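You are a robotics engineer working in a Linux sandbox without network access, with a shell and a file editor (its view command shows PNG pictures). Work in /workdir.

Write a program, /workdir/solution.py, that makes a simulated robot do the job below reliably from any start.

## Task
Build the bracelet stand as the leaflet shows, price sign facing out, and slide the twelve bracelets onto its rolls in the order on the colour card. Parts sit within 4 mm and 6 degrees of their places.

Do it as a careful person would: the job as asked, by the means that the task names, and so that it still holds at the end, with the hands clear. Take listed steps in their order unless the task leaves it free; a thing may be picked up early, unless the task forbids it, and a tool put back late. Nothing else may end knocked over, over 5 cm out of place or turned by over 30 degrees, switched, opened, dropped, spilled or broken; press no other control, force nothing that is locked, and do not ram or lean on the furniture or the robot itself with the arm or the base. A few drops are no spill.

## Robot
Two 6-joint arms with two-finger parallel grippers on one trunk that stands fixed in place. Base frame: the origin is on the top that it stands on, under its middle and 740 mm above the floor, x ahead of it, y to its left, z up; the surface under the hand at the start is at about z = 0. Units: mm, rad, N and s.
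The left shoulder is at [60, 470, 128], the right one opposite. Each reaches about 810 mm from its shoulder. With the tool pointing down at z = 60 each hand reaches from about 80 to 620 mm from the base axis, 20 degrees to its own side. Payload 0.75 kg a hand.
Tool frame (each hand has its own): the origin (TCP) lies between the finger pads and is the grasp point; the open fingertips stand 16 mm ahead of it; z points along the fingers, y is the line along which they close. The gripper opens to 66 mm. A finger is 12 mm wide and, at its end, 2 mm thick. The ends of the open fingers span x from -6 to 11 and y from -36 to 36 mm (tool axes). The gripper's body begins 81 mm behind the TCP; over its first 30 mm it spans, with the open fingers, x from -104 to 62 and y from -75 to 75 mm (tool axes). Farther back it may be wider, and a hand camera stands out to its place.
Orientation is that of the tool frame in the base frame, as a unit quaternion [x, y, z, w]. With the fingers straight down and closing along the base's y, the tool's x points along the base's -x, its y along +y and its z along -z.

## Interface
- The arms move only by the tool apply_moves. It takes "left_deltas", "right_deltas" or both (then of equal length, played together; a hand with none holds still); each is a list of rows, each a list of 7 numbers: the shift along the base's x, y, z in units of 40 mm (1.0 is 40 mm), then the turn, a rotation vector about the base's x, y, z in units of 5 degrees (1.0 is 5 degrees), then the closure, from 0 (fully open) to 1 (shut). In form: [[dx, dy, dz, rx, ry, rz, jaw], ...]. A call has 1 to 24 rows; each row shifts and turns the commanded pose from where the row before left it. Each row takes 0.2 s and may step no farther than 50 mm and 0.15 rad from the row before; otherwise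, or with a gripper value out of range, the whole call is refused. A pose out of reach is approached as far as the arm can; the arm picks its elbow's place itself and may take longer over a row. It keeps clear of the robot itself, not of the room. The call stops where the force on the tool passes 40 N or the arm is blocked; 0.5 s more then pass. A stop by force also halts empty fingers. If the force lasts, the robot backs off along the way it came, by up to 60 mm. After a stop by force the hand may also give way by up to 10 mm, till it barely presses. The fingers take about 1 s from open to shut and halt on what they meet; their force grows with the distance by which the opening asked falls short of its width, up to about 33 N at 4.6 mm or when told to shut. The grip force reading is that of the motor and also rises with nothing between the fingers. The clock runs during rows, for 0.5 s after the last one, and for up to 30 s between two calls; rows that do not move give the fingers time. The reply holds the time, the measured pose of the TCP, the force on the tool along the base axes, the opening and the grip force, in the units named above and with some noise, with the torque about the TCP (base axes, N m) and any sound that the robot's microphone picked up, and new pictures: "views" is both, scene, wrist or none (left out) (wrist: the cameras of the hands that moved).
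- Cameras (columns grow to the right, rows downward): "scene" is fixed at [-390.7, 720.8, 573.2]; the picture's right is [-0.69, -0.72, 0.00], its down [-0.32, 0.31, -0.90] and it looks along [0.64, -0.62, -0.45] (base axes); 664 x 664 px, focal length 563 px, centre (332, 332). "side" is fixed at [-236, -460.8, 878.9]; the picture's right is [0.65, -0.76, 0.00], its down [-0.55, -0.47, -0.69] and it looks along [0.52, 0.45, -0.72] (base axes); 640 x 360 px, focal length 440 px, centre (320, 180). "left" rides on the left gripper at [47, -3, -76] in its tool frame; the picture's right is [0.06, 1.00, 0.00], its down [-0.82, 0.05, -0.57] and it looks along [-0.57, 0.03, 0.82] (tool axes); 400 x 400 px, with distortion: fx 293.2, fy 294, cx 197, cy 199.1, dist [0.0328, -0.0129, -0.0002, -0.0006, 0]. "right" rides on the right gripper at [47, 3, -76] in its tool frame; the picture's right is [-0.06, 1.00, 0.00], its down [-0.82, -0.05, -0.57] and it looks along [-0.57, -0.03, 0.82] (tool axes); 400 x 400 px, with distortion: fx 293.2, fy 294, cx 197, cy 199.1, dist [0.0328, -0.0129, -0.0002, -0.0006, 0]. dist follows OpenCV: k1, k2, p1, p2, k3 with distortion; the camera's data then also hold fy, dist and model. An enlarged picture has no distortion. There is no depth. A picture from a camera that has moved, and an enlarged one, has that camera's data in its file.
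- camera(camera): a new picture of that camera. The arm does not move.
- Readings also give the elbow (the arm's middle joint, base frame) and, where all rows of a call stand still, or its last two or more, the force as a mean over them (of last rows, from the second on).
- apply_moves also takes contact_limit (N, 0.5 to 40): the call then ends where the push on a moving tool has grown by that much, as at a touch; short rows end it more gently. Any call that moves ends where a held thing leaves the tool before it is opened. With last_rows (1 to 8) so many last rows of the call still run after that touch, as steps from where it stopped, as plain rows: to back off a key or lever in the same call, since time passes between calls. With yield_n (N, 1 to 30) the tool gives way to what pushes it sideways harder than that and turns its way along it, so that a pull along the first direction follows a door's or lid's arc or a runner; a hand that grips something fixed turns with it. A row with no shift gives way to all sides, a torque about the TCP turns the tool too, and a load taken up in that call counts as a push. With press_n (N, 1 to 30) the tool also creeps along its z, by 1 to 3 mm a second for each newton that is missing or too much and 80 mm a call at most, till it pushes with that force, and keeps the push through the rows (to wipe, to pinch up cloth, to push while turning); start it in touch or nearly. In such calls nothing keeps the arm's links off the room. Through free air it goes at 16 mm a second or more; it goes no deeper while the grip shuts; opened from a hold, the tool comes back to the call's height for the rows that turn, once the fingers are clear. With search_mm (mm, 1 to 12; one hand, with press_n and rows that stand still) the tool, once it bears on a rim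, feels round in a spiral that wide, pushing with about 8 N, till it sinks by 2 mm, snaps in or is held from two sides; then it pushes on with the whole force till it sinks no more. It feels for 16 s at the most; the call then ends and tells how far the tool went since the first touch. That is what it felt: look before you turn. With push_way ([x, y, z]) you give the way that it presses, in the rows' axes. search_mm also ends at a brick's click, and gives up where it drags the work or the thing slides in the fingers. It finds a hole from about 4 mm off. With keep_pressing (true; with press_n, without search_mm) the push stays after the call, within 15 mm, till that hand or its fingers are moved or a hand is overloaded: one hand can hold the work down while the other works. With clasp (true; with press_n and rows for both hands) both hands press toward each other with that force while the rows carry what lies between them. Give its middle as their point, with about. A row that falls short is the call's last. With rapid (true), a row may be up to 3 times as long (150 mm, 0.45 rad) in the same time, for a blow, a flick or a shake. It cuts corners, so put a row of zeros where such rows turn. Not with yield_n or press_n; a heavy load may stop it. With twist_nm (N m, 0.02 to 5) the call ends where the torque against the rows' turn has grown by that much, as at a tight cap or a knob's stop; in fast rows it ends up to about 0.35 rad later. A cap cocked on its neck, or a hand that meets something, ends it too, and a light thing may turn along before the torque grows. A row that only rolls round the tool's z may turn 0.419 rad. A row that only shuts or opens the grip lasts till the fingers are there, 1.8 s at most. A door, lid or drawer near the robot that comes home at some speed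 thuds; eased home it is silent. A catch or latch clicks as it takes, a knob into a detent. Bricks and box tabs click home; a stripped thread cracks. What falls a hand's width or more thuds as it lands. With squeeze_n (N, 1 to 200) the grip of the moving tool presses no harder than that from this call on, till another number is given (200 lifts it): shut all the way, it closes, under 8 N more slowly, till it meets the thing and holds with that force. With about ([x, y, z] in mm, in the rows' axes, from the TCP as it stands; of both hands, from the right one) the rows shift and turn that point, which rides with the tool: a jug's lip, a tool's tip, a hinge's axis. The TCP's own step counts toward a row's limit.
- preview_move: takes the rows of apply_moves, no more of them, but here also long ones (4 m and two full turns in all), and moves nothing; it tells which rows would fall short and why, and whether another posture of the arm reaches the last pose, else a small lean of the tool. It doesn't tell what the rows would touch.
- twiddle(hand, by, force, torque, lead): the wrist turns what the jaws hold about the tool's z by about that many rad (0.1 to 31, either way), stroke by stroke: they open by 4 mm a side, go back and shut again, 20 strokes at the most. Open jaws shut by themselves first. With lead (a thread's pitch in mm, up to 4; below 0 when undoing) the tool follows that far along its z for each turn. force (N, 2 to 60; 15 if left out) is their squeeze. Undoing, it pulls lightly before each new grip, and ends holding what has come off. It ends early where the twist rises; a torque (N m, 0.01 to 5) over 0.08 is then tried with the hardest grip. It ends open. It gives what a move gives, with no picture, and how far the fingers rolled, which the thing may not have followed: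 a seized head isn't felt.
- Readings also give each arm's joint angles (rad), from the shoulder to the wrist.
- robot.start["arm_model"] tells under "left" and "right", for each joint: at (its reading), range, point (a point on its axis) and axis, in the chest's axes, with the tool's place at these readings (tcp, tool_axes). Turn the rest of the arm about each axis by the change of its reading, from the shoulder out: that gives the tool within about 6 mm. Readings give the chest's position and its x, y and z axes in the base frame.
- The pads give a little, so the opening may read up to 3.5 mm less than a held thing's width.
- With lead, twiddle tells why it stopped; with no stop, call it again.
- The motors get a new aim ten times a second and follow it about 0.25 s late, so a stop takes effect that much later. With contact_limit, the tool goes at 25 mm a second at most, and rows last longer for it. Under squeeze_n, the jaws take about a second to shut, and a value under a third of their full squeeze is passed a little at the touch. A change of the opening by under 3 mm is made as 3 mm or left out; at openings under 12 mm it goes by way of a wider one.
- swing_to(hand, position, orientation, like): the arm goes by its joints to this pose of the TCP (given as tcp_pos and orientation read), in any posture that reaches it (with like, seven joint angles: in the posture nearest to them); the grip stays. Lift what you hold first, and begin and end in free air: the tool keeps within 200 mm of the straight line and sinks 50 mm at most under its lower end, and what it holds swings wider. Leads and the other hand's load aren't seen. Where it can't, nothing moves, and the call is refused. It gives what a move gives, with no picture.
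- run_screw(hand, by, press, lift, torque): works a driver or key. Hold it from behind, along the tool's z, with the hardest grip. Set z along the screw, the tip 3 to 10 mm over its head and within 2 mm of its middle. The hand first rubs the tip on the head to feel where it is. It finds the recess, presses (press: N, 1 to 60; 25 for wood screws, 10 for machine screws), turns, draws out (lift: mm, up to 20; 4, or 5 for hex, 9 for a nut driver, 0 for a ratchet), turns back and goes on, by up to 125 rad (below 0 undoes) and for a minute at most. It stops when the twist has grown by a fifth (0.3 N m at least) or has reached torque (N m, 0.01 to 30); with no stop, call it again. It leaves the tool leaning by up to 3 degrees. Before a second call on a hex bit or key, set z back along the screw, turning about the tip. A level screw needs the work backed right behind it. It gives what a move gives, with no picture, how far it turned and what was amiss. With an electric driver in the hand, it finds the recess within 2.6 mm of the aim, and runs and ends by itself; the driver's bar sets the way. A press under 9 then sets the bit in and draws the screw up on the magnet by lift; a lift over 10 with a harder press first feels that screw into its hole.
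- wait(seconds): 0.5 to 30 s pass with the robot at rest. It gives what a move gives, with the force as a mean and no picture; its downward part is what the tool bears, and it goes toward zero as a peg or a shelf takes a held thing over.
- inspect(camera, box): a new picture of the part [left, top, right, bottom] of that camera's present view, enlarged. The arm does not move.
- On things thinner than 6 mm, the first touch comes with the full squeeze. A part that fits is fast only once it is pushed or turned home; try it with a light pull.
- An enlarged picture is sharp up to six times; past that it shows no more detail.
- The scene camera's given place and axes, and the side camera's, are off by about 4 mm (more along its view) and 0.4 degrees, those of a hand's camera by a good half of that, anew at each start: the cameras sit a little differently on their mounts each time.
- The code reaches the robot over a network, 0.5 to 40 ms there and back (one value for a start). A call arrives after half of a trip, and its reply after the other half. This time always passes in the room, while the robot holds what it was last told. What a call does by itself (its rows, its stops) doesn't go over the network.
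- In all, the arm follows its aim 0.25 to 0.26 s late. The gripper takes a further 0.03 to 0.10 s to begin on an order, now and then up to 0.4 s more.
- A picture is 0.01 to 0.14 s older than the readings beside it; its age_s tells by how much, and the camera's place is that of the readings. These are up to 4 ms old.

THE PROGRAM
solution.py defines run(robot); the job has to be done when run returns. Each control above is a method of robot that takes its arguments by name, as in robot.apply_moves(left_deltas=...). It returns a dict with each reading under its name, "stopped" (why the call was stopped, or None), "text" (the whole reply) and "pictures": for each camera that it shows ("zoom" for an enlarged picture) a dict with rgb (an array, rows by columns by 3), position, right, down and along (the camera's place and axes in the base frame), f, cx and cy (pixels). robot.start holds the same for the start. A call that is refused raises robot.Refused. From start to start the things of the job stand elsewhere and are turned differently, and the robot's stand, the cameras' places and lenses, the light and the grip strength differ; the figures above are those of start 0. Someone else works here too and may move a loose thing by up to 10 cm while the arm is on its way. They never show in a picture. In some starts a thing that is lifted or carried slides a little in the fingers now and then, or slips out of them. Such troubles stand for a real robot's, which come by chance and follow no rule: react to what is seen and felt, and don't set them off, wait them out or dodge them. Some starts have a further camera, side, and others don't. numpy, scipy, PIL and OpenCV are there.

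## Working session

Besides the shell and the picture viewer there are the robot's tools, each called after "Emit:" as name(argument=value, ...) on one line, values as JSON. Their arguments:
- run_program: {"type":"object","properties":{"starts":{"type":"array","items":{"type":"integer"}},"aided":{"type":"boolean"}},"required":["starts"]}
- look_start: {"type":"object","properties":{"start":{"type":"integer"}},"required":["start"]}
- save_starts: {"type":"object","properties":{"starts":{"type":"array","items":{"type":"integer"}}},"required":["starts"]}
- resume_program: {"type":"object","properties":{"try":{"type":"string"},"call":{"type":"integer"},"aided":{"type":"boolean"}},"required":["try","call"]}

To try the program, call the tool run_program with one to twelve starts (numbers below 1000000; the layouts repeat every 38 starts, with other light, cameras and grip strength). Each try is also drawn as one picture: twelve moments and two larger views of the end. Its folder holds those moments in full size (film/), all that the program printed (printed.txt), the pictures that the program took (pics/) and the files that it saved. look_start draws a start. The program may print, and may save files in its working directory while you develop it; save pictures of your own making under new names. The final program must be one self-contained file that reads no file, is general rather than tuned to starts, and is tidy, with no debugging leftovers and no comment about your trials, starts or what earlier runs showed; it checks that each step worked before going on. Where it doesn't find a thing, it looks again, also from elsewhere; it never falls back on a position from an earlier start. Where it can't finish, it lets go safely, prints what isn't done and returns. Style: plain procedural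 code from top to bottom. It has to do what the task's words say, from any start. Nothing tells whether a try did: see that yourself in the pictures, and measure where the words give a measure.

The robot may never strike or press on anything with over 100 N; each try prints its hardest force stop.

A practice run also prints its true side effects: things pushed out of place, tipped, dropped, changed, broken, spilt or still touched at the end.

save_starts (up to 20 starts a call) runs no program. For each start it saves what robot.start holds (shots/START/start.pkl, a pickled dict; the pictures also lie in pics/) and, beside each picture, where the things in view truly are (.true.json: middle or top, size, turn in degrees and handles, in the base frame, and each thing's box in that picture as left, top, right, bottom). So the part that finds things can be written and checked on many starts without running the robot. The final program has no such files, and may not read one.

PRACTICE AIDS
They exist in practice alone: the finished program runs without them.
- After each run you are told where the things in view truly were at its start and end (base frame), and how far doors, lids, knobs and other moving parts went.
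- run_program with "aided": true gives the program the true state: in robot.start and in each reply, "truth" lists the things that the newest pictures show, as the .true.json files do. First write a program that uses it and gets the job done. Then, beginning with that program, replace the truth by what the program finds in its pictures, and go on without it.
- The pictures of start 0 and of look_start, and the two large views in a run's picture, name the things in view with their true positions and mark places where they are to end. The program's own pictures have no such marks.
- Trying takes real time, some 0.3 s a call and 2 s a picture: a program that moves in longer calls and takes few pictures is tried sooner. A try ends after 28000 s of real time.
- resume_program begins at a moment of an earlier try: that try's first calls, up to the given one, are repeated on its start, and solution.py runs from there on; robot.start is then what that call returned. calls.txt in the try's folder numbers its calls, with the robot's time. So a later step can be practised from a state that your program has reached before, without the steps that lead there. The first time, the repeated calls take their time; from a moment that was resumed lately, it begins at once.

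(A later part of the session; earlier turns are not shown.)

```bash
cd /workdir; cat src/h_grasp.py src/j_handle.py src/l_room.py src/m_main.py
```

```text
# ---------------------------------------------------------------- choosing a grasp

STAND_OFF = 60
LIFT = 45 * Z


def grasp(point, closing, pointing, tilt, depth, width, dislike=0.0):
    """A way to hold a thing: the tool's pose in the thing's frame, tilted about the line of closing."""
    pose = frame(point)
    pose[:3, :3] = np.c_[np.cross(closing, pointing), closing, pointing]
    return {'pose': pose @ turn(Y, tilt * DEG) @ frame((-2.5, 0, -depth)), 'width': width, 'dislike': dislike}


def post_grasps(heights):
    return [grasp(height * Z, Y, -Z, tilt, 4, 22, abs(abs(tilt) - 35) / 40 + rank * 0.3)
            for rank, height in enumerate(heights) for tilt in (0, 20, -20, 35, -35, 50, -50, 65, -65, 80, -80)]


GRASPS = {
    'short post': post_grasps((5, 18)),
    'tall post': post_grasps((5, 30, 55)),
    'roll': [grasp(2 * Z, Y, -Z, tilt, 4, 42, abs(tilt) / 45) for tilt in range(-45, 46, 15)]
    + [grasp(x * X, (0, np.cos(spin), np.sin(spin)), (0, np.sin(spin), -np.cos(spin)), tilt, 8, 36, 2 + abs(tilt) / 200)
       for x in (-30, 30) for tilt in (-45, -25, 0, 25, 45) for spin in np.arange(16) * 22.5 * DEG],
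    'bracelet': [grasp(3.5 * np.cos(tilt * DEG) * X, Y, -X, tilt, 9, 56, abs(abs(tilt) - 25) / 45 + (0 < tilt < 50) * 1.5)
                 for tilt in range(-90, 91, 15)]
    + [grasp(4 * X + 26.5 * Y, Y, -X, tilt, 10, 3, 4) for tilt in (-40, -20, 0, 20, 40)],
    'sign': [grasp(14 * Z, side * X, -Z, tilt, 11, 60, abs(tilt) / 90) for side in (-1, 1) for tilt in range(-60, 61, 10)]
    + [grasp(12 * Z, side * Y, -Z, tilt, 8, 16, 1) for side in (-1, 1) for tilt in range(-60, 61, 15)],
}
# The turns after which a thing looks and fits as before.
QUARTERS = turn(Z, np.arange(4) * 90 * DEG)
SPINS = turn(X, np.arange(24) * 15 * DEG)
SYMMETRY = {'short post': QUARTERS, 'tall post': QUARTERS, 'roll': QUARTERS[::2], 'sign': QUARTERS[:1],
            'bracelet': np.concatenate([SPINS, QUARTERS[2] @ SPINS])}


def opening_for(width):
    return min(66, width + 20)


def padded_balls(opening):
    """The gripper's balls, grown by how far each strays when the hand is tilted to right what it holds."""
    balls = hand_balls(opening)
    balls[:, 3] += 0.06 * (norm(balls[:, :3], axis=1) - 40).clip(0)
    return balls


def effort(hand, tools, width, carry, things, leeway=0):
    """How awkward it is to grip or let go at tool poses; the load comes or goes along carry.

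    A leeway of 1 uses up the margins that a plan keeps for a thing that lies a little off in the hand.
    """
    cost = np.full(len(tools), np.inf)
    shares = np.array([0, 0.25, 0.6, 1])[:, None, None]
    empty, loaded = (inverse(hand, ways) for ways in (tools @ frame(-STAND_OFF * shares * Z), frame(shares * carry) @ tools))
    both = np.concatenate([empty, loaded])
    room = joint_room(both).min(0)
    able = (room > -0.08 * leeway) & (np.ptp(both, axis=0).max(1) < 1.3)
    if able.any():
        clear = np.minimum(*[clearance(hand, q[:, able].reshape(-1, 6), padded_balls(opening), things, False).reshape(4, -1).min(0)
                             for q, opening in ((empty, opening_for(width)), (loaded, width + 4))])
        q = empty[0, able]
        cost[able] = (np.where(clear > 0.5 - 2 * leeway, 4 / (clear.clip(0.5) + 1), np.inf) + 5 * (0.45 - room[able]).clip(0)
                      + 0.15 * np.abs(q[:, 3]) + 0.1 * np.abs(q[:, 5]))
    return cost


def fits(kind, option):
    """Whether nothing but the pads touches a thing that is held in this way."""
    balls = hand_balls(option['width'] + 4)
    return (distance_to({'kind': kind, 'pose': inv(option['pose'])}, balls[:, :3]) > balls[:, 3]).all()


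def best_grasp(hand, thing, lift, place, carry, leeway):
    """The cheapest way for a hand to take a thing and bring it to a place: its cost and the grasp."""
    turns, best = SYMMETRY[thing['kind']], (np.inf, None)
    others = all_but(thing, held_by(hand))
    for option in sorted(GRASPS[thing['kind']], key=lambda option: option['dislike']):
        if option['dislike'] > best[0] or not fits(thing['kind'], option):
            continue
        tools = thing['pose'] @ turns @ option['pose']
        taking = effort(hand, tools, option['width'], lift, others, leeway)
        taking += sum(1.5 * (norm(difference(tool, tools)[:, 3:], axis=1) < 0.5) for tool in thing['failed grasps'])
        cost = option['dislike'] + taking.min()
        if cost < best[0]:
            cost += effort(hand, place @ turns @ option['pose'], option['width'], carry, others).min()
        if cost < best[0]:
            best = cost, dict(option, pose=turns[taking.argmin()] @ option['pose'])
    return best


# ---------------------------------------------------------------- taking and letting go

SQUEEZE = {'bracelet': 14}
# Where a hand that is in among things has to go, in a straight line, before it can travel.
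WAY_OUT = {}
# Room on the table that the base is going to need.
KEEP_FREE = []


def tool_for(thing, pose):
    """The pose of the tool at which the thing that it holds has a given pose."""
    return pose @ inv(thing['grip'])


def take(hand, thing, option, lift):
    """Looks at a thing from close by, grips it and lifts it."""
    go_home(other(hand))
    set_jaw(hand, opening_for(option['width']))
    thing['failed grasps'].append(thing['pose'] @ option['pose'])
    travel(hand, inverse(hand, thing['pose'] @ option['pose'] @ frame(-STAND_OFF * Z)))
    picture, known = look(hand), thing['pose']
    shown = refit(thing, [picture], (4, 4, 3, 1, 1, 3))
    SHOW(picture, 'take')
    seen, thing['pose'] = thing['pose'], known
    if not shown:
        raise Setback('the %s is not where it was' % name_of(thing))
    goal = seen @ option['pose']
    WAY_OUT[hand] = goal @ frame(-STAND_OFF * Z)
    move(hand, goal @ frame(-STAND_OFF / 2 * Z))
    if gap(hand) - option['width'] < 9:
        settle(hand, goal @ frame(-20 * Z), goal[:3, 2], 1.5)
    move(hand, goal @ frame(-5 * Z), speed=10)
    if norm(difference(tool_pose(hand), goal)[:3]) > 11:
        raise Setback('the fingers met something beside the %s' % name_of(thing))
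    move(hand, goal, speed=5)
    LOG('   at grasp', difference(tool_pose(hand), goal)[:3], 'dislike', option['dislike'])
    set_jaw(hand, 0, squeeze_n=SQUEEZE.get(thing['kind'], 200))
    LOG('   gripped', gap(hand), READINGS[hand + '_gripper_force'])
    if not max(option['width'] - 6, 0.5) < gap(hand) < option['width'] + 2.5:
        set_jaw(hand, opening_for(option['width']))
        raise Setback('the fingers did not close on the %s as they should' % name_of(thing))
    thing.update(hand=hand, fitted=False, on=None, width=gap(hand), grip=inv(tool_pose(hand)) @ seen, eye=CAMERA_MOUNT[hand])
    thing['failed grasps'].clear()
    WAY_OUT[hand] = frame(lift) @ tool_pose(hand)
    leave(hand)


def leave(hand):
    if hand in WAY_OUT:
        move(hand, WAY_OUT.pop(hand), speed=12)


def let_go(thing):
    hand = thing['hand']
    thing.update(hand=None, lost=True)
    set_jaw(hand, opening_for(thing['width']))
    WAY_OUT[hand] = tool_pose(hand) @ frame(-STAND_OFF * Z)
    leave(hand)


def recover():
    """Gets the hands out from among the things, and notes what they have lost."""
    for hand in HANDS:
        for action in (lambda: play({hand: []}, rest=4), lambda: leave(hand)):
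            thing = held_by(hand)
            try:
                action()
            except Setback:
                pass
            if thing and gap(hand) < max(thing['width'] - 8, 0.5):
                print('The', name_of(thing), 'has slipped out.')
                thing.update(hand=None, lost=True)


def best_plan(things, lift, place, carry, leeway=0):
    """Cost, hand, thing and grasp for bringing one of the things to a place; each hand prefers its own side."""
    plans = []
    for hand in HANDS:
        for thing in things:
            cost, option = best_grasp(hand, thing, lift, place, carry, leeway)
            plans.append((min(cost, 99) + norm(thing['pose'][:3, 3] - SHOULDER[hand]) / 100, hand, thing, option))
    return min(plans, key=lambda plan: plan[0])


def free_spots(thing):
    """Poses on the table, clear of all else, where a thing could be put down; the handier ones first."""
    places = RANDOM.uniform((110, -400, -np.pi), (520, 400, np.pi), (2500, 3))
    rests = PUT_DOWN[thing['kind']]
    poses = on_table(places, rests[RANDOM.integers(len(rests), size=len(places))])
    points = apply(poses, np.vstack([corners_of(*part[:3]) for part in PARTS[thing['kind']]]))
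    room = np.min([distance_to(near, points * (1, 1, 0) + 10 * Z).min(1) for near in all_but(thing) + KEEP_FREE], 0)
    order = np.argsort(0.5 * np.abs(places[:, 1]) + 0.3 * norm(places[:, :2] - thing['pose'][:2, 3], axis=1) - 4 * room.clip(max=45))
    return poses[order][room[order] > 18]


def put_down(thing, spot):
    """Lowers a held thing until the table bears it."""
    hand = thing['hand']
    spot = easiest(thing, spot, LIFT)
    WAY_OUT.pop(hand, None)
    travel(hand, inverse(hand, tool_for(thing, frame(LIFT) @ spot)))
    WAY_OUT[hand] = tool_pose(hand)
    for height in (20, 10, *range(7, -12, -2)):
        move(hand, tool_for(thing, frame(height * Z) @ spot), speed=8)
        if height < 10 and thing['pose'][2, 3] - spot[2, 3] - height > 2.5:
            break
    let_go(thing)
    thing.update(pose=spot, lost=False)


def easiest(thing, place, carry, leeway=1):
    """Of the poses in which a held thing fills a place, the one that suits the arm best."""
    ways = place @ SYMMETRY[thing['kind']]
    costs = effort(thing['hand'], tool_for(thing, ways), thing['width'], carry, all_but(thing), leeway)
    return ways[costs.argmin()] if costs.min() < np.inf else None


def shift(thing, lift, *destination):
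    """Puts a thing down at a free spot; with a place and a way out, where a hand can take it as that needs."""
    print('Moving the', name_of(thing), 'to a handier spot.')
    home, hand = thing['pose'], thing['hand']
    for k, spot in enumerate(free_spots(thing)[:180]):
        plan = None if hand else best_plan([thing], lift, spot, LIFT, leeway=0.8 * (k // 60))
        if easiest(thing, spot, LIFT, leeway=0) is not None if hand else plan[3]:
            thing['pose'] = spot
            usable = not destination or best_plan([thing], LIFT, *destination)[3]
            thing['pose'] = home
            if usable:
                if not hand:
                    take(plan[1], thing, plan[3], lift)
                if easiest(thing, spot, LIFT) is not None:
                    return put_down(thing, spot)
                raise Setback('the %s lies badly in the hand' % name_of(thing))
    raise Setback('the %s is out of reach' % name_of(thing))


def persist(step, task):
    """Repeats a step of a task, and starts afresh after each setback. Tells whether the task got done."""
    complaints = []
    for task['round'] in range(30):
        try:
            if the('base')['lost']:
                search(the('base'))
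            if step(task):
                return True
        except Setback as setback:
            print('Trying again:', setback)
            recover()
            complaints.append(str(setback))
            if complaints.count(complaints[-1]) > 7:
                break
    return False


# ---------------------------------------------------------------- bringing the base within reach

# The base is too heavy to lift; it is drawn along by a wall between one of its openings and its edge.
# For each wall: its middle, the way outward and its thickness.
WALLS = ([((0, 90.9, 12), Y, 28.2), ((0, -99.4, 12), -Y, 11.2)]
         + [((side * 40.9, y, 12), side * X, 58.2) for side in (-1, 1) for y in (-35, 65)])
FOOTPRINT = np.array([(x, y, -5) for x in np.linspace(-70, 70, 9) for y in np.linspace(-105, 105, 13)
                      if abs(x) == 70 or abs(y) == 105])
FRICTION_RADIUS = 100
HANDY_PLACE = np.array([350, 0])
AWKWARD = 3.2


def awkwardness(pose):
    """The effort of the hardest step, were the stand built with its base at a pose."""
    base, worst = the('base'), 0
    home, base['pose'] = base['pose'], pose
    things = [thing for thing in THINGS if thing['kind'] not in PUT_DOWN or thing['kind'] == 'tall post']
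    for job in plan_jobs(COLOURS * 2):
        place, carry = place_for(job)
        things = [thing for thing in things if thing['kind'] != job['kind'] or 'hand' not in thing]
        if abs(job.get('station', 0)) < 30:
            costs, usual = [], [option for option in GRASPS[job['kind']] if option['dislike'] < 2.5 and fits(job['kind'], option)
                                and (job['kind'] in PEGS or abs((RESTS[job['kind']][0] @ option['pose'])[2, 2]) > 0.65)]
            for width in {option['width'] for option in usual}:
                options = [option for option in usual if option['width'] == width]
                tools = (place @ SYMMETRY[job['kind']])[:, None] @ np.array([option['pose'] for option in options])
                costs += [(effort(hand, tools.reshape(-1, 4, 4), width, carry, things).reshape(tools.shape[:2])
                           + [option['dislike'] for option in options]).min() for hand in HANDS]
            worst = max(worst, min(*costs, 20))
        job['part'] = {'kind': job['kind'], 'pose': place}
        things.append(job['part'])
    base['pose'] = home
    return worst


def remoteness(poses):
    """A rough measure of how far the base is from lying handy, with its front where a wrist can get to."""
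    front = apply(poses, [-175 * Y])[..., 0, :2]
    reach = np.min([norm(front - SHOULDER[hand][:2], axis=-1) for hand in HANDS], 0)
    return norm(poses[..., :2, 3] - HANDY_PLACE, axis=-1) / 100 + (reach - 520).clip(0) / 30


def tow_paths(point, outward, count):
    """Poses of the base while a point of it is drawn along random lines with one bend, and the rest trails behind."""
    poses = [np.tile(the('base')['pose'], (count, 1, 1))]
    angles, bends = np.cumsum(RANDOM.normal(0, (0.7, 1), (count, 2)), 1), RANDOM.integers(4, 24, count)
    for row in range(18):
        ways = 20 * (poses[0] @ turn(Z, np.where(2 * row < bends, *angles.T)))[:, :3, :3] @ outward
        pins = apply(poses[-1], [point])[:, 0]
        levers = pins - poses[-1][:, :3, 3]
        swings = np.cross(levers, ways) * Z / ((levers ** 2).sum(1, keepdims=True) + FRICTION_RADIUS ** 2)
        poses.append(motion_about(pins, np.c_[ways, swings]) @ poses[-1])
    return np.stack(poses, 1)


def brushes(paths, thing):
    """For each pose of the paths, whether the base has come too close to a thing by then."""
    room = distance_to(thing, apply(paths, FOOTPRINT)).min(-1)
    return np.minimum.accumulate(room, -1) < np.minimum(18 if thing['kind'] in PUT_DOWN else 12, room[..., :1] - 2)


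def tow_grasp(poses, point, outward, width):
    """Cost, hand and grasp for holding a wall of the base along a path."""
    things = [thing for thing in all_but(the('base')) if not brushes(poses, thing)[-1]]
    options = [grasp(point, side * outward, -Z, tilt, 10, width, abs(tilt) / 60) for side in (-1, 1) for tilt in range(-40, 41, 10)]
    return min(((effort(hand, poses @ option['pose'], width, 0 * Z, things).max() + option['dislike'], hand, option)
                for hand in HANDS for option in options), key=lambda way: way[0])


def plan_tow():
    """The best way to draw the base to where the stand is easier to build, or None if it is as well left."""
    base, candidates = the('base'), []
    awkward = awkwardness(base['pose'])
    LOG('awkward', awkward)
    if awkward < AWKWARD:
        return None
    for wall in WALLS:
        if tow_grasp(base['pose'][None], *wall)[0] < np.inf:
            paths = tow_paths(*wall[:2], 400)
            trouble = 0.5 + 0.03 * np.arange(paths.shape[1])
            for thing in all_but(base):
                trouble = trouble + brushes(paths, thing) * (0.15 if thing['kind'] in ('bracelet', 'roll', 'sign') else 99)
            rough = trouble + remoteness(paths)
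            candidates += [(rough[k, end], trouble[k, end], paths[k, :end + 1], wall) for k, end in enumerate(rough.argmin(1))]
    best, tried = (awkward + 0.3 * remoteness(base['pose']), None), [base['pose']]
    for _, trouble, poses, wall in sorted(candidates, key=lambda candidate: candidate[0]):
        if len(tried) < 40 and norm(difference(np.array(tried), poses[-1]) * np.repeat([1, 120], 3), axis=1).min() > 18:
            tried.append(poses[-1])
            cost, hand, option = tow_grasp(poses, *wall)
            cost = trouble + 0.2 * cost + 0.3 * remoteness(poses[-1])
            if cost < best[0] - 1:
                cost += awkwardness(poses[-1])
                LOG('  tow', wall[0], place_of(poses[-1]) * (1, 1, 1 / DEG), hand, trouble, 'cost', cost)
                best = min(best, (cost, (hand, option, poses)), key=lambda plan: plan[0])
    return best[1]


def tow(hand, option, poses):
    base = the('base')
    try:
        take(hand, base, option, 0 * Z)
        tools = tool_for(base, poses[1:] @ inv(poses[0]) @ base['pose'])
        move(hand, *tools, speed=7, in_touch=True)
        lag = difference(tool_pose(hand), tools[-1])[:3].clip(-30, 30) * (1, 1, 0)
        move(hand, frame(0.8 * lag) @ tools[-1], speed=7, in_touch=True)
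        LOG('   towed', place_of(base['pose']) * (1, 1, 1 / DEG), place_of(poses[-1]) * (1, 1, 1 / DEG), READINGS[hand + '_ft_force'], gap(hand))
        ease(hand)
    finally:
        base['lost'] = True
        if base['hand']:
            let_go(base)


def make_room(task):
    """Does what comes next to bring the base within easy reach. Tells whether it can stay where it is."""
    for thing in THINGS:
        if thing['lost']:
            search(thing)
    held = [thing for thing in THINGS if thing['hand']]
    if not held and (not KEEP_FREE or task['round'] % 7 == 0):
        KEEP_FREE.clear()
        task['plan'] = plan_tow() if task['tows'] < 5 else None
        if task['plan'] is None:
            return True
        KEEP_FREE.extend({'kind': 'base', 'pose': pose} for pose in task['plan'][2])
    blocking = held or [thing for thing in THINGS if thing['kind'] in PUT_DOWN and brushes(task['plan'][2], thing)[-1]]
    if blocking:
        if not held:
            locate(blocking[0], free_hand(blocking[0]['pose'][:3, 3]))
        shift(blocking[0], LIFT)
    else:
        KEEP_FREE.clear()
        task['tows'] += 1
        tow(*task['plan'])
    return False


# ---------------------------------------------------------------- the job

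def read_card():
    """The bracelets' colours from left to right, for the lower roll and then the upper one."""
    card, pictures, votes = the('card'), [], np.zeros((len(CARD_BARS), len(COLOURS)))
    spots = np.array(CARD_BARS)[:, None] + RANDOM.uniform(-1, 1, (20, 3)) * (4, 0, 10) - 1.5 * Y
    hand = free_hand(card['pose'][:3, 3])
    for _ in range(5):
        view_things(hand, [(apply(card['pose'], spots.reshape(-1, 3)), None)], (300, 360), (35, 50), pictures)
        pictures.append(look(hand))
        if not refit(card, pictures[-1:], (10, 10, 3, 1, 1, 4)):
            pose = find('card', pictures[-1:], known=all_but(card))
            if pose is None:
                continue
            card['pose'] = pose
        SHOW(pictures[-1], 'card')
        for vote, points in zip(votes, apply(card['pose'], spots)):
            pixels = project(pictures[-1], points[in_sight(pictures[-1], points, all_but(card))])[0]
            vote += [pixel_values(paint(pictures[-1], colour), pixels).sum() / len(points) for colour in COLOURS]
        colours, ranked = [COLOURS[k] for k in votes.argmax(1)], np.sort(votes)
        LOG('card', colours, ranked[:, -1], ranked[:, -2])
        if sorted(colours) == sorted(COLOURS * 2) and (ranked[:, -1] > 2 * ranked[:, -2] + 0.3).all():
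            return colours
    raise Setback('the colour card cannot be read')


def stand_clear():
    """Puts down what the hands still hold, and takes them away from the work."""
    recover()
    KEEP_FREE.clear()
    for hand in HANDS:
        for spot in free_spots(held_by(hand))[:40] if held_by(hand) else ():
            try:
                if held_by(hand) and easiest(held_by(hand), spot, LIFT) is not None:
                    put_down(held_by(hand), spot)
            except Setback:
                recover()
        try:
            go_home(hand)
        except Setback as setback:
            print('Not done:', setback)


def run(robot):
    global ROBOT
    ROBOT = robot
    READINGS.update({name: value for name, value in robot.start.items() if name.startswith(HANDS)})
    jobs = []
    try:
        take_stock(get_bearings(), STOCK)
        jobs = plan_jobs(read_card())
        dump('s%d.pkl' % _N[0], jobs)
        if not persist(make_room, {'tows': 0}):
            stand_clear()
        dump('s%d.pkl' % _N[0], jobs)
        for job in jobs:
            LOG('==', name_of(job), job.get('station', ''))
            if not persist(advance, job):
                raise Setback('the %s could not be fitted' % name_of(job))
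            dump('s%d.pkl' % _N[0], jobs)
        print('The stand is built.')
    except Setback as setback:
        undone = [name_of(job) for job in jobs if not job.get('part', {}).get('fitted')]
        print('Stopped: %s. Not done: %s.' % (setback, ', '.join(undone) or 'the whole job'))
    stand_clear()
```

```bash
cd /workdir; cat src/i_watch.py
```

```text
# ---------------------------------------------------------------- keeping track of things

ON_TABLE = (10, 10, 1, 0.5, 0.5, 5)
LEAST_PAINT = {'holder': 0, 'sign': 0.25, 'bracelet': 0.3}
# What tells a thing's sides apart: the turns that leave its outline as it is, points on its mark and beside
# it, the way they face, and how much brighter the mark is.
MARKS = {'sign': (np.array([np.eye(4), *turn(np.eye(3), np.pi)]), [(x, -8, 12) for x in range(-20, 21, 4)],
                  [(x, -8, -10) for x in range(-20, 21, 4)], -Y, 1),
         'roll': (turn(X, np.arange(4) * 90 * DEG), [(x, y, -21) for x in (-4, 0, 4) for y in (-4, 0, 4)],
                  [(x, y, -21) for x in (-4, 0, 4) for y in (-14, 14)], -Z, -1)}


def the(kind):
    for thing in THINGS:
        if thing['kind'] == kind:
            return thing
    raise Setback('the %s was not found' % kind)


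def name_of(thing):
    return ' '.join(filter(None, (thing['colour'], thing['kind'])))


def points_in(thing):
    spots = paint_spots(thing['kind'], thing['colour'])
    return apply(thing['pose'], np.vstack([cloud for name, cloud in spots.items() if name != 'bare']))


def set_pose(thing, pose):
    for part in THINGS:
        if part['on'] is thing or part['fitted'] and thing['kind'] == 'base':
            part['pose'] = pose @ inv(thing['pose']) @ part['pose']
    thing['pose'] = pose
    if thing['hand']:
        thing['grip'] = inv(tool_pose(thing['hand'])) @ pose


def slid_pose(thing, pictures):
    """The pose to which a held thing has slid between the pads, to judge by its paint alone."""
    spots = paint_spots(thing['kind'], thing['colour'])
    layers = [{name: evidence(picture, name, [near for near in all_but(thing) if name in paints_of(near)]) for name in spots}
              for picture in pictures]
    spread, step = np.array([20, 2, 20, 0.02, 0.25, 0.02]), np.zeros(6)
    for narrowing in (1, 0.3):
        steps = step + RANDOM.normal(0, narrowing * spread, (1500, 6))
        poses = tool_pose(thing['hand']) @ frame(steps[:, :3], steps[:, 3:]) @ thing['grip']
        best = np.argmax(paint_scores(poses, spots, pictures, layers).mean(0) - 0.01 * norm(steps / spread, axis=1))
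        step = steps[best]
    return poses[best]


def refit(thing, pictures, spread, guesses=()):
    """Corrects a thing's pose if the pictures show its edges and its paint near it, or near one of the guesses."""
    best, others = (0, None, None), all_but(thing)
    for guess in guesses or [thing['pose']]:
        motion, share, doubt = align([dict(thing, pose=guess)], pictures, spread, others)
        points, values = points_in(dict(thing, pose=motion @ guess)), [0]
        for picture in pictures:
            own = np.max([paint(picture, name) for name in paints_of(thing)], 0)
            values += list(pixel_values(own, project(picture, points)[0])[in_sight(picture, points, others)])
        LOG('   refit', name_of(thing), difference(thing['pose'], motion @ guess) / np.repeat([1, DEG], 3), 'share %.2f paint %.2f doubt %.2f' % (share, np.mean(values), doubt))
        if share > 0.6 and np.mean(values) >= LEAST_PAINT.get(thing['kind'], 0.45) * (1 if share < 0.8 else 0.4):
            score = share + 0.3 * np.mean(values) + 0.04 * (guess is thing['pose'])
            best = max(best, (score, motion @ guess, doubt), key=lambda fit: fit[0])
    if best[1] is not None:
        set_pose(thing, best[1])
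        thing['doubt'] = best[2]
    return best[1] is not None


def refit_held(thing, pictures):
    """Refits a held thing. A post is too slim to show its heading well, but its faces lie flat on the pads."""
    shown = refit(thing, pictures, (6, 6, 6, 5, 5, 4), [thing['pose'], slid_pose(thing, pictures)])
    if 'post' in thing['kind']:
        closing = thing['grip'][1, :2]
        LOG('   squared', ((np.arctan2(closing[1], closing[0]) + np.pi / 4) % (np.pi / 2) - np.pi / 4) / DEG)
        set_pose(thing, thing['pose'] @ turn(Z, (np.arctan2(closing[1], closing[0]) + np.pi / 4) % (np.pi / 2) - np.pi / 4))
    return shown


def steady(picture, things):
    """The picture with its camera's pose corrected so that it shows the things where they are known to be."""
    fits = []
    for reach in (3, 2, 8, 5, 12):
        fits.append(align(things, [picture], np.minimum(reach * np.repeat([1, 0.35], 3), (12, 12, 12, 1.5, 1.5, 4)), all_but(*things)))
        if fits[-1][1] > 0.89:
            break
    motion, share, doubt = max(fits, key=lambda fit: fit[1])
    LOG('   camera', difference(things[0]['pose'], motion @ things[0]['pose']) / np.repeat([1, DEG], 3), 'share %.2f doubt %.2f' % (share, doubt), len(fits))
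    if share < 0.62:
        SHOW(picture, 'unsteady')
        return None
    return dict(picture, pose=inv(motion) @ picture['pose'], doubt=doubt + 5 * max(0.84 - share, 0))


def mark_votes(thing, pictures):
    """For each side that could bear a thing's mark: above 0 if the pictures show it there, below 0 if they show none."""
    turns, mark, beside, facing, brighter = MARKS[thing['kind']]
    votes = np.zeros(len(turns))
    for k, pose in enumerate(thing['pose'] @ turns):
        for picture in pictures:
            points = [apply(pose, cloud) for cloud in (mark, beside)]
            seen = [in_sight(picture, cloud, all_but(thing)) for cloud in points]
            if unit(picture['pose'][:3, 3] - pose[:3, 3]) @ pose[:3, :3] @ facing > 0.25 and min(map(np.mean, seen)) > 0.4:
                light = [np.percentile(pixel_values(picture['rgb'][..., 1], project(picture, cloud[shown])[0]), 50 + 20 * brighter) + 5
                         for cloud, shown in zip(points, seen)]
                votes[k] += np.clip(brighter * np.log(light[0] / light[1]) - 0.35, -0.35, 0.35)
    LOG('   votes', votes)
    return votes


def orient(thing, votes):
    """Turns a thing's pose so that its mark is on the likeliest side."""
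    poses = thing['pose'] @ MARKS[thing['kind']][0]
    set_pose(thing, poses[np.argmax(votes + 0.01 * poses[:, 2, 2])])


def view_things(hand, groups, distances, pitches, unlike=()):
    """Takes a hand's camera to where it sees most of each group of points; a group comes with the thing it lies in."""
    target = np.mean([points.mean(0) for points, _ in groups], 0)
    q, cameras = viewpoints(hand, target, distances, pitches)
    cost = 0.06 * norm((q - joints(hand)) * (2, 2, 2, 1, 1, 0.7), axis=1) + norm(cameras[:, :3, 3] - target, axis=1) / 1500
    for picture in unlike:
        alike = unit(cameras[:, :3, 3] - target) @ unit(picture['pose'][:3, 3] - target)
        cost += np.interp(alike, (0.3, 0.8, 0.95), (0, 0.75, 3))
    view, ranked = view_from(hand, np.eye(4)), []
    for k in np.argsort(cost)[:150]:
        if len(ranked) < 4 or cost[k] < sorted(ranked)[3][0]:
            seen = [in_sight(dict(view, pose=cameras[k]), points, all_but(thing)).mean() for points, thing in groups]
            ranked.append((cost[k] + 1.5 * (1 - min(seen)) + 0.5 * (1 - np.mean(seen)), k))
    for _, k in sorted(ranked)[:4]:
        path = route(hand, q[k])
        if path is not None:
            return follow(hand, path)
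    raise Setback('the %s hand finds no place to look from' % hand)


def free_hand(point):
    """The empty hand that is nearer to a point; the other one makes room."""
    hand = min(HANDS, key=lambda hand: norm(SHOULDER[hand] - point) + 1000 * (held_by(hand) is not None))
    go_home(other(hand))
    return hand


def search(thing, guesses=()):
    """Finds a thing that has moved: at the guessed poses, around where it was, or anywhere on the table."""
    print('Looking for the', name_of(thing))
    around, pictures = thing['pose'][:3, 3] * (1, 1, 0) + RANDOM.normal(0, 45, (40, 3)) * (1, 1, 0) + 35 * Z, []
    hand = free_hand(around.mean(0))
    for attempt in range(5):
        if attempt < 3:
            view_things(hand, [(around, thing)], (300, 360), (50, 65, 80), pictures)
            pictures.append(look(hand))
        else:
            pictures += survey(SURVEYS[attempt - 3])
        SHOW(pictures[-1], 'search')
        if len(guesses) and attempt < 2 and refit(thing, pictures[-1:], (5, 5, 5, 2, 2, 4), guesses):
            break
        if thing['kind'] == 'base':
            poses = [picture['pose'] @ picture['base'][0] for picture in pictures[-14:] if sight_base(picture)[1] > 0.05]
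            pose = on_table(place_of(poses[0]), RESTS['base'][0]) if poses else None
        else:
            pose = find(thing['kind'], pictures, thing['colour'], all_but(thing))
        if pose is not None:
            set_pose(thing, pose)
            break
    else:
        raise Setback('the %s is nowhere to be seen' % name_of(thing))
    thing['lost'] = False


def locate(thing, hand):
    """Looks afresh at a loose thing and at what lies around it, from more sides if it has a mark to be found."""
    go_home(other(hand))
    pictures, votes = [], np.zeros(4)
    while len(pictures) < (3 if thing['kind'] in MARKS else 1) and votes.max() <= 0 and (votes < 0).sum() < 3:
        view_things(hand, [(points_in(thing), thing)], (230, 290), (40, 55) if thing['kind'] in MARKS else (55, 70, 82), pictures)
        picture = look(hand)
        pictures.append(picture)
        for near in all_but(thing) if len(pictures) == 1 else ():
            if near['kind'] in LOOSE and not near['fitted'] and distance_to(near, thing['pose'][None, :3, 3]) < 120:
                if in_sight(picture, points_in(near), all_but(near)).mean() > 0.6 and not refit(near, [picture], ON_TABLE):
                    pose = find(near['kind'], [picture], near['colour'], all_but(near))
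                    near['pose'] = near['pose'] if pose is None else pose
        if not refit(thing, [picture], ON_TABLE):
            SHOW(picture, 'missed')
            thing['lost'] = True
            raise Setback('the %s is not where it was' % name_of(thing))
        SHOW(picture, 'locate')
        votes += mark_votes(thing, [picture]) if thing['kind'] in MARKS else 0
    if thing['kind'] in MARKS:
        orient(thing, votes)


def measure(hand, things):
    """Measures things on or over the base from two sides or more. Tells whether the pictures show them all."""
    base, taken, pictures, shown = the('base'), [], [], False
    groups = [(points_in(thing), thing) for thing in things]
    groups.append((apply(base['pose'], RANDOM.uniform(-1, 1, (30, 3)) * (70, 105, 0) + 16 * Z), None))
    while len(taken) < 5 and not (shown and things[-1]['doubt'] < 0.5):
        view_things(hand, groups, (220, 280, 360), (20, 32, 45, 58), taken)
        taken.append(look(hand, np.vstack([points for points, _ in groups])))
        picture = steady(taken[-1], [base])
        if picture and picture['doubt'] < 0.6 + 0.2 * len(taken):
            pictures.append(picture)
            shown = len(pictures) > 1 and all([refit_held(thing, pictures) if thing['hand']
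                                               else refit(thing, pictures, (2, 2, 3, 1.5, 1.5, 3)) for thing in things])
    go_home(hand)
    if len(pictures) < 2:
        base['lost'] = True
        raise Setback('the base is not where it was')
    if shown and things[-1]['kind'] in MARKS:
        orient(things[-1], mark_votes(things[-1], pictures) + (0.3, 0, 0, 0))
    SHOW(pictures[0], 'measure')
    SHOW(pictures[-1], 'measure')
    return shown
```

```bash
cd /workdir; cat src/k_build.py src/g_survey.py
```

```text
# ---------------------------------------------------------------- fitting the parts

DEPTH = 20
TENON = 17
PEGS = {'short post': np.array([11, 11, 51]), 'tall post': np.array([11, 11, 88.5]), 'sign': np.array([30, 8, 22.5])}
SOCKETS = {'short post': -35, 'tall post': 65, 'sign': -85}
CORNERS = np.array([(1, 1), (1, -1), (-1, 1), (-1, -1)])
# The stages by which a peg is worked into its socket, as cocked takes them.
DIPS = [(-3.5, 1, 2.5, 0), (-4, 1, 0.5, 0.7), (-4.5, 1, -1.5, -0.7), (-5, 1, -3, 0.9), (-5.5, 0.8, -3.5, -0.9),
        (-6.5, 0.6, -3.5, 0.9), (-8.5, 0.3, -2.5, -0.7), (-12, 0, 0, 0)]
# Along a roll: the bracelets' places from left to right, where one is held before it goes on, and just after.
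STATIONS = (-72, -50, -28, 28, 50, 72)
ENTRY = 122
ROLL_END = 78
HANG = BORE - 18
SKEW_ALLOWED = 1.6 * DEG
TURN_ALLOWED = {'short post': 8, 'tall post': 8, 'sign': 5, 'roll': 2.5, 'bracelet': 4}


def place_for(job):
    """Where a job's part belongs, and the way from there out into the open."""
    base = the('base')['pose']
    if job['kind'] in PEGS:
        return base @ frame((0, SOCKETS[job['kind']], 15 - DEPTH + PEGS[job['kind']][2])), LIFT
    seat = job['on']['part']
    if job['kind'] == 'roll':
        top = apply(seat['pose'], [(PEGS[seat['kind']][2] - TENON + 21) * Z])[0]
        return frame(top - base[:3, 3]) @ base, LIFT
    centre = seat['pose'][:3, 3] + job['station'] * base[:3, 0]
    return frame(centre - base[:3, 3]) @ base, (np.sign(job['station']) * ENTRY - job['station']) * base[:3, 0]


def misplacement(thing, job):
    """By how many mm and degrees a thing is off its place."""
    place, _ = place_for(job)
    if thing['kind'] == 'bracelet':
        offset = apply(inv(place), [thing['pose'][:3, 3] + HANG * Z])[0]
        return norm(offset * (1, 1, 0.3)), np.arccos(min(1, abs(thing['pose'][:3, 0] @ place[:3, 0]))) / DEG
    steps = difference(place @ SYMMETRY[thing['kind']], thing['pose'])
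    return norm(steps[0, :3]), norm(steps[:, 3:], axis=1).min() / DEG


def true_up(job):
    """Draws a fitted part toward its place, for its joint has less play than the pictures have doubt."""
    if 'on' in job:
        true_up(job['on'])
    set_pose(job['part'], frame(0.6 * (place_for(job)[0] - job['part']['pose'])[:3, 3]) @ job['part']['pose'])


def lower(thing, goal, slack, speed=3):
    """Moves a held thing to a pose, and checks that nothing holds it up."""
    move(thing['hand'], tool_for(thing, goal), speed=speed)
    LOG('   lower', difference(goal, thing['pose']) / np.repeat([1, DEG], 3), READINGS[thing['hand'] + '_ft_force'])
    if thing['pose'][2, 3] - goal[2, 3] > slack:
        ease(thing['hand'])
        raise Setback('the %s does not go in' % name_of(thing))


def cocked(place, half, corner, height, share=1, inward=2.5, wiggle=0):
    """The pose of a peg that leans, by a share, so that one corner of its foot leads. That corner is
    a height above the socket's rim and moved inward from the socket's corner; wiggle twists the foot by some mm."""
    lean = np.arctan(1.4 / half[:2]) * corner * share
    tip = np.r_[corner, -1] * half
    return (place @ frame(tip + np.r_[-inward * corner, DEPTH + height], (-lean[1], lean[0], 0)) @ frame(-tip)
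            @ turn(Z, wiggle / half[0]))


def set_peg(thing, job):
    """Dips one corner of a post or the sign into its socket, wiggles it into the socket's corner and rights it."""
    hand, half, place = thing['hand'], PEGS[thing['kind']], easiest(thing, *place_for(job))
    leaning = tool_for(thing, np.array([cocked(place, half, corner, 0) for corner in CORNERS]))
    costs = effort(hand, leaning, thing['width'], 25 * Z, all_but(thing), leeway=1).clip(max=99) - joint_room(inverse(hand, leaning))
    corner = CORNERS[np.argmin(costs + 2 * (np.arange(4) != RANDOM.integers(4)) * (job['tries'] > 1))]

    def tool_at(*stage):
        return tool_for(thing, cocked(place, half, corner, *stage))

    travel(hand, inverse(hand, tool_at(22)))
    for _ in range(3):
        before = thing['pose']
        if not measure(other(hand), [thing]):
            raise Setback('the %s does not show in the hand' % name_of(thing))
        turned = norm(difference(before, thing['pose'])[3:])
        if turned > 60 * DEG:
            raise Setback('the %s is the wrong way round' % name_of(thing))
        move(hand, tool_at(11), speed=6)
        if turned < 8 * DEG:
            break
    WAY_OUT[hand] = frame(15 * Z) @ tool_pose(hand)
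    settle(hand, tool_at(3), -Z, 1.5)
    move(hand, *[tool_at(*stage) for stage in DIPS], speed=2.5, in_touch=True)
    LOG('   dip', difference(place, thing['pose']) / np.repeat([1, DEG], 3), READINGS[hand + '_ft_force'])
    if thing['pose'][2, 3] - place[2, 3] > DEPTH - 3.5:
        raise Setback('the %s does not go in' % name_of(thing))
    WAY_OUT[hand] = tool_for(thing, frame(LIFT) @ place)
    for height, slack in ((6, 7), (1, 6)):
        lower(thing, frame(height * Z) @ place, slack)
    let_go(thing)
    thing['pose'] = place
    return measure(hand, [thing])


def set_roll(roll, job):
    """Lowers a roll onto the tenon of its post."""
    hand, post = roll['hand'], job['on']['part']
    travel(hand, inverse(hand, tool_for(roll, frame((TENON + 22) * Z) @ easiest(roll, *place_for(job)))))
    for _ in range(3):
        before = roll['pose']
        if not measure(other(hand), [post, roll]):
            raise Setback('the roll and its post do not show')
        place = easiest(roll, *place_for(job))
        if place is None or norm(difference(place, roll['pose'])[3:]) > 60 * DEG:
            raise Setback('the roll is the wrong way round')
        change = difference(before, roll['pose'])
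        move(hand, tool_for(roll, frame((TENON + 11) * Z) @ place), speed=6)
        if norm(change[3:]) < 8 * DEG:
            break
    WAY_OUT[hand] = tool_for(roll, frame(LIFT) @ place)
    settle(hand, tool_for(roll, frame((TENON + 5) * Z) @ place), -Z, 1.2)
    for height, slack in ((TENON, 12), (TENON - 4, 9), (TENON - 8, 6.5), (4, 7), (0.5, 6)):
        lower(roll, frame(height * Z) @ place, slack)
    let_go(roll)
    roll['pose'] = place
    return measure(hand, [post, roll])


def skew(roll):
    """The angle by which a roll's heading differs from the base's."""
    return (place_of(roll['pose'])[2] - place_of(the('base')['pose'])[2] + np.pi / 2) % np.pi - np.pi / 2


def thread(ring, job):
    """Slides a bracelet along its roll without touching it, and hangs it at its place."""
    hand, roll, station = ring['hand'], job['on']['part'], abs(job['station'])
    stand = [roll, the('base')] + [thing for thing in THINGS if thing['fitted'] and thing['kind'] in PEGS]
    place, carry = place_for(job)
    place, outward = easiest(ring, place, carry), unit(carry)

    def on_roll(along, height=0):
        swing = motion_about(roll['pose'][:3, 3], np.r_[np.zeros(5), skew(roll)])
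        return swing @ frame((along - station) * outward + height * Z) @ place

    def slide(start, end):
        for along in np.linspace(start, end, int((start - end) / 15) + 2)[1:]:
            move(hand, tool_for(ring, on_roll(along)), speed=6)
            LOG('   slid', along, difference(on_roll(along), ring['pose'])[:3])
            if norm(difference(on_roll(along), ring['pose'])[:3]) > HANG:
                raise Setback('the %s does not go onto the roll' % name_of(ring))

    def sight(*spreads):
        """Measures the bracelet against the stand with the hand's own camera. Tells whether both show well."""
        picture = steady(look(hand), stand)
        if picture is None or picture['doubt'] > 1.5:
            return False
        set_pose(ring, picture['pose'] @ inv(ring['eye']) @ ring['grip'])
        ring['eye'] = inv(tool_pose(hand)) @ picture['pose']
        in_view = in_sight(picture, points_in(ring), all_but(ring)).mean() > 0.15
        shown = in_view and any(refit(ring, [picture], np.full(6, spread)) for spread in spreads)
        SHOW(picture, 'bracelet' if shown else 'no bracelet')
        return shown and picture['doubt'] < 1

    def check_roll():
        roll['lost'] = not measure(other(hand), [roll])
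        LOG('   skew', skew(roll) / DEG)
        if roll['lost']:
            raise Setback('the roll does not show on its post')
        true_up(job['on'])

    travel(hand, inverse(hand, tool_for(ring, on_roll(ENTRY))))
    if job['tries'] > 1 or job['station'] == STATIONS[-1]:
        check_roll()
    for _ in range(4):
        if not sight(5) and not measure(other(hand), [ring]):
            raise Setback('the %s does not show in the hand' % name_of(ring))
        miss = difference(ring['pose'], on_roll(ENTRY))
        move(hand, tool_for(ring, on_roll(ENTRY - 4)), speed=8)
        if norm(miss[3:]) < 10 * DEG:
            break
    WAY_OUT[hand] = tool_for(ring, on_roll(ENTRY))
    settle(hand, tool_for(ring, on_roll(ENTRY - 10)), -outward, 3)
    slide(ENTRY - 10, ROLL_END)
    sight(2, 5)
    for _ in range(3):
        if abs(skew(roll)) > SKEW_ALLOWED:
            aside = -np.sign(skew(roll)) * HANG * np.cross(Z, outward)
            for _ in range(2):
                move(hand, tool_for(ring, frame((ROLL_END - station) * outward + aside) @ place), speed=2)
            move(hand, tool_for(ring, frame(-0.8 * aside) @ ring['pose']), speed=3)
            check_roll()
            WAY_OUT[hand] = tool_for(ring, on_roll(ENTRY))
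            sight(2, 5)
    if station < max(STATIONS):
        slide(ROLL_END, station + 8)
        sight(2, 5)
    for _ in range(5):
        move(hand, tool_for(ring, on_roll(station, 3 - HANG)), speed=3)
        LOG('   hung', difference(on_roll(station), ring['pose'])[:3])
        if abs(difference(on_roll(station), ring['pose'])[:3] @ outward) < 0.8:
            break
    let_go(ring)
    ring.update(pose=on_roll(station, -HANG), on=roll)
    return measure(hand, [ring])


def landings(thing, job):
    """Where on the stand a part may have come to rest."""
    place, carry = place_for(job)
    if distance_to(thing, place[None, :3, 3]) > norm(carry) + 40:
        return []
    if thing['kind'] == 'bracelet':
        return [frame(unit(carry) * step - HANG * Z) @ place for step in np.arange(0, 92 - abs(job['station']), 8)]
    return [place]


def fetch(job):
    """Takes the job's part, or the handier of two alike, so that it can be brought to its place."""
    place, carry = place_for(job)
    parts = [thing for thing in THINGS if (thing['kind'], thing['colour']) == (job['kind'], job['colour']) and not thing['fitted']]
    if not parts:
        return take_stock([], [(job['kind'], job['colour'])])
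    _, hand, thing, _ = best_plan([job['part']] if 'part' in job else parts, LIFT, place, carry)
    job['part'] = thing
    on_stand = misplacement(thing, job)[0] < norm(carry) - 20
    if not on_stand:
        locate(thing, hand)
    lift = carry + HANG * Z if on_stand else LIFT
    _, hand, _, option = best_plan([thing], lift, place, carry)
    if option is None:
        return shift(thing, lift, place, carry)
    take(hand, thing, option, lift)


def advance(job):
    """Does what comes next for a job. Tells whether the pictures show its part in its place."""
    thing = job.get('part')
    if thing and thing['lost']:
        search(thing, landings(thing, job))
        if misplacement(thing, job)[0] < 15:
            thing['lost'] = True
            thing['lost'] = not measure(free_hand(thing['pose'][:3, 3]), [thing])
            if thing['lost']:
                return False
    if not (thing and thing['hand']):
        if thing:
            off, turned = misplacement(thing, job)
            leeway = 0.3 * np.clip(job['tries'] - 1, 0, 4)
            LOG('   off by %.1f mm %.1f deg' % (off, turned))
            thing['fitted'] = off < 2.5 + leeway and turned < TURN_ALLOWED[thing['kind']] + leeway
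            if thing['fitted']:
                if thing['kind'] != 'bracelet':
                    true_up(job)
                return True
        fetch(job)
    elif easiest(thing, *place_for(job)) is None or job['tries'] >= job['regripped'] + 3:
        job['regripped'] = job['tries']
        shift(thing, LIFT, *place_for(job))
    else:
        job['tries'] += 1
        thing['lost'] = not {'roll': set_roll, 'bracelet': thread}.get(job['kind'], set_peg)(thing, job)
    return False


def plan_jobs(colours):
    """The steps of the leaflet. The bracelets go on from the middle outward, on each side in turn."""
    jobs = []
    for level, kind in enumerate(('short post', 'tall post')):
        post = {'kind': kind}
        roll = {'kind': 'roll', 'on': post}
        jobs += [post, roll] + [{'kind': 'bracelet', 'colour': colours[6 * level + k], 'on': roll, 'station': STATIONS[k]}
                                for k in (2, 3, 1, 4, 0, 5)]
    jobs.append({'kind': 'sign'})
    for job in jobs:
        job.update(colour=job.get('colour'), tries=0, regripped=0)
    return jobs


# ---------------------------------------------------------------- getting to know the table

# Bearing toward the middle, distance out, pitch and height of the views over the table.
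SURVEYS = ([(68, 250, 72, 350), (48, 170, 72, 350), (20, 170, 72, 350), (-12, 170, 72, 350),
            (-3, 340, 62, 350), (22, 340, 62, 350), (45, 340, 62, 350)],
           [(58, 330, 76, 340), (85, 230, 72, 350), (35, 140, 78, 330), (0, 140, 78, 330), (-22, 170, 72, 350),
            (8, 410, 70, 350), (34, 410, 70, 350)])
STOCK = ([('card', None), ('leaflet', None), ('full holder', None)] + [('roll', None), ('rack', None)] * 2
         + [('bracelet', colour) for colour in COLOURS] * 2 + [('sign', None)])


def survey(views):
    """Pictures of the table from both hands, high above everything on it."""
    pictures = []
    for hand in HANDS if len(THINGS) > 3 else ():
        go_home(hand)
        set_jaw(hand, 66)
    for view in views:
        play({hand: leg(hand, joints(hand), survey_joints(hand, *view)) for hand in HANDS})
        pictures += [look(hand) for hand in HANDS]
    play({hand: leg(hand, joints(hand), HOME[hand]) for hand in HANDS})
    return pictures


def base_views(hand, centre, count):
    """Pictures of the base from postures that differ as much as they can."""
    postures, pictures = viewpoints(hand, centre, (290, 380), (45, 60, 75, 88))[0], []
    chosen = [HOME[hand]]
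    for _ in range(min(count, len(postures))):
        chosen.append(postures[cdist(postures, chosen, 'seuclidean', V=[0.3, 0.5, 0.5, 1, 0.5, 3]).min(1).argmax()])
    for q in sorted(chosen[1:], key=lambda q: q[5]):
        if route(hand, q) is not None:
            travel(hand, q)
            pictures.append(look(hand))
    go_home(hand)
    return pictures


def get_bearings():
    """Calibrates cameras and arms, and finds the base. Gives the pictures taken."""
    add_thing('trunk', LYING)
    for hand in HANDS:
        add_thing('foot', frame(SHOULDER[hand] * (1, 1, 0) + 55 * Z) @ LYING)
    play({hand: leg(hand, joints(hand), joints(hand) + (0, -0.2, 0.05, 0, 0, 0)) for hand in HANDS})
    pictures = survey(SURVEYS[0])
    for hand in HANDS:
        own = [picture for picture in pictures if picture['hand'] == hand]
        measure_table_tint(hand, own)
        calibrate_mount(hand, own[:4])
    for picture in pictures:
        picture['pose'] = forward(picture['hand'], picture['joints']) @ CAMERA_MOUNT[picture['hand']]
        picture['free'] = free_pixels(picture)
    pose = calibrate_joints(pictures)
    if pose is None:
        pictures += survey(SURVEYS[1])
        pose = calibrate_joints(pictures)
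    if pose is None:
        raise Setback('the base was not found')
    LIMITS.update(floor=175, wall=620)
    for hand in HANDS:
        pictures += base_views(hand, pose[:3, 3], 6)
    LIMITS.update(floor=0, wall=WALL)
    add_thing('base', calibrate_joints(pictures))
    return pictures


def take_stock(pictures, wanted):
    """Finds the wanted things on the table, and looks again from elsewhere for those that it misses."""
    missing = list(wanted)
    for views in ((), SURVEYS[1], SURVEYS[0]):
        pictures += survey(views)
        for kind, colour in list(missing):
            finder = {'leaflet': find_leaflet, 'full holder': find_holder}.get(kind)
            pose = finder(pictures) if finder else find(kind, pictures, colour)
            LOG('found', kind, colour, None if pose is None else pose[:3, 3].round())
            if pose is not None:
                missing.remove((kind, colour))
                for part, place in IN_HOLDER.items() if kind == 'full holder' else [(kind, (0, 0, 0))]:
                    add_thing(part, pose @ frame(place), colour)
        if all(kind == 'rack' for kind, _ in missing):
            return
    print('Not found:', ', '.join(name_of({'kind': kind, 'colour': colour}) for kind, colour in missing))
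```

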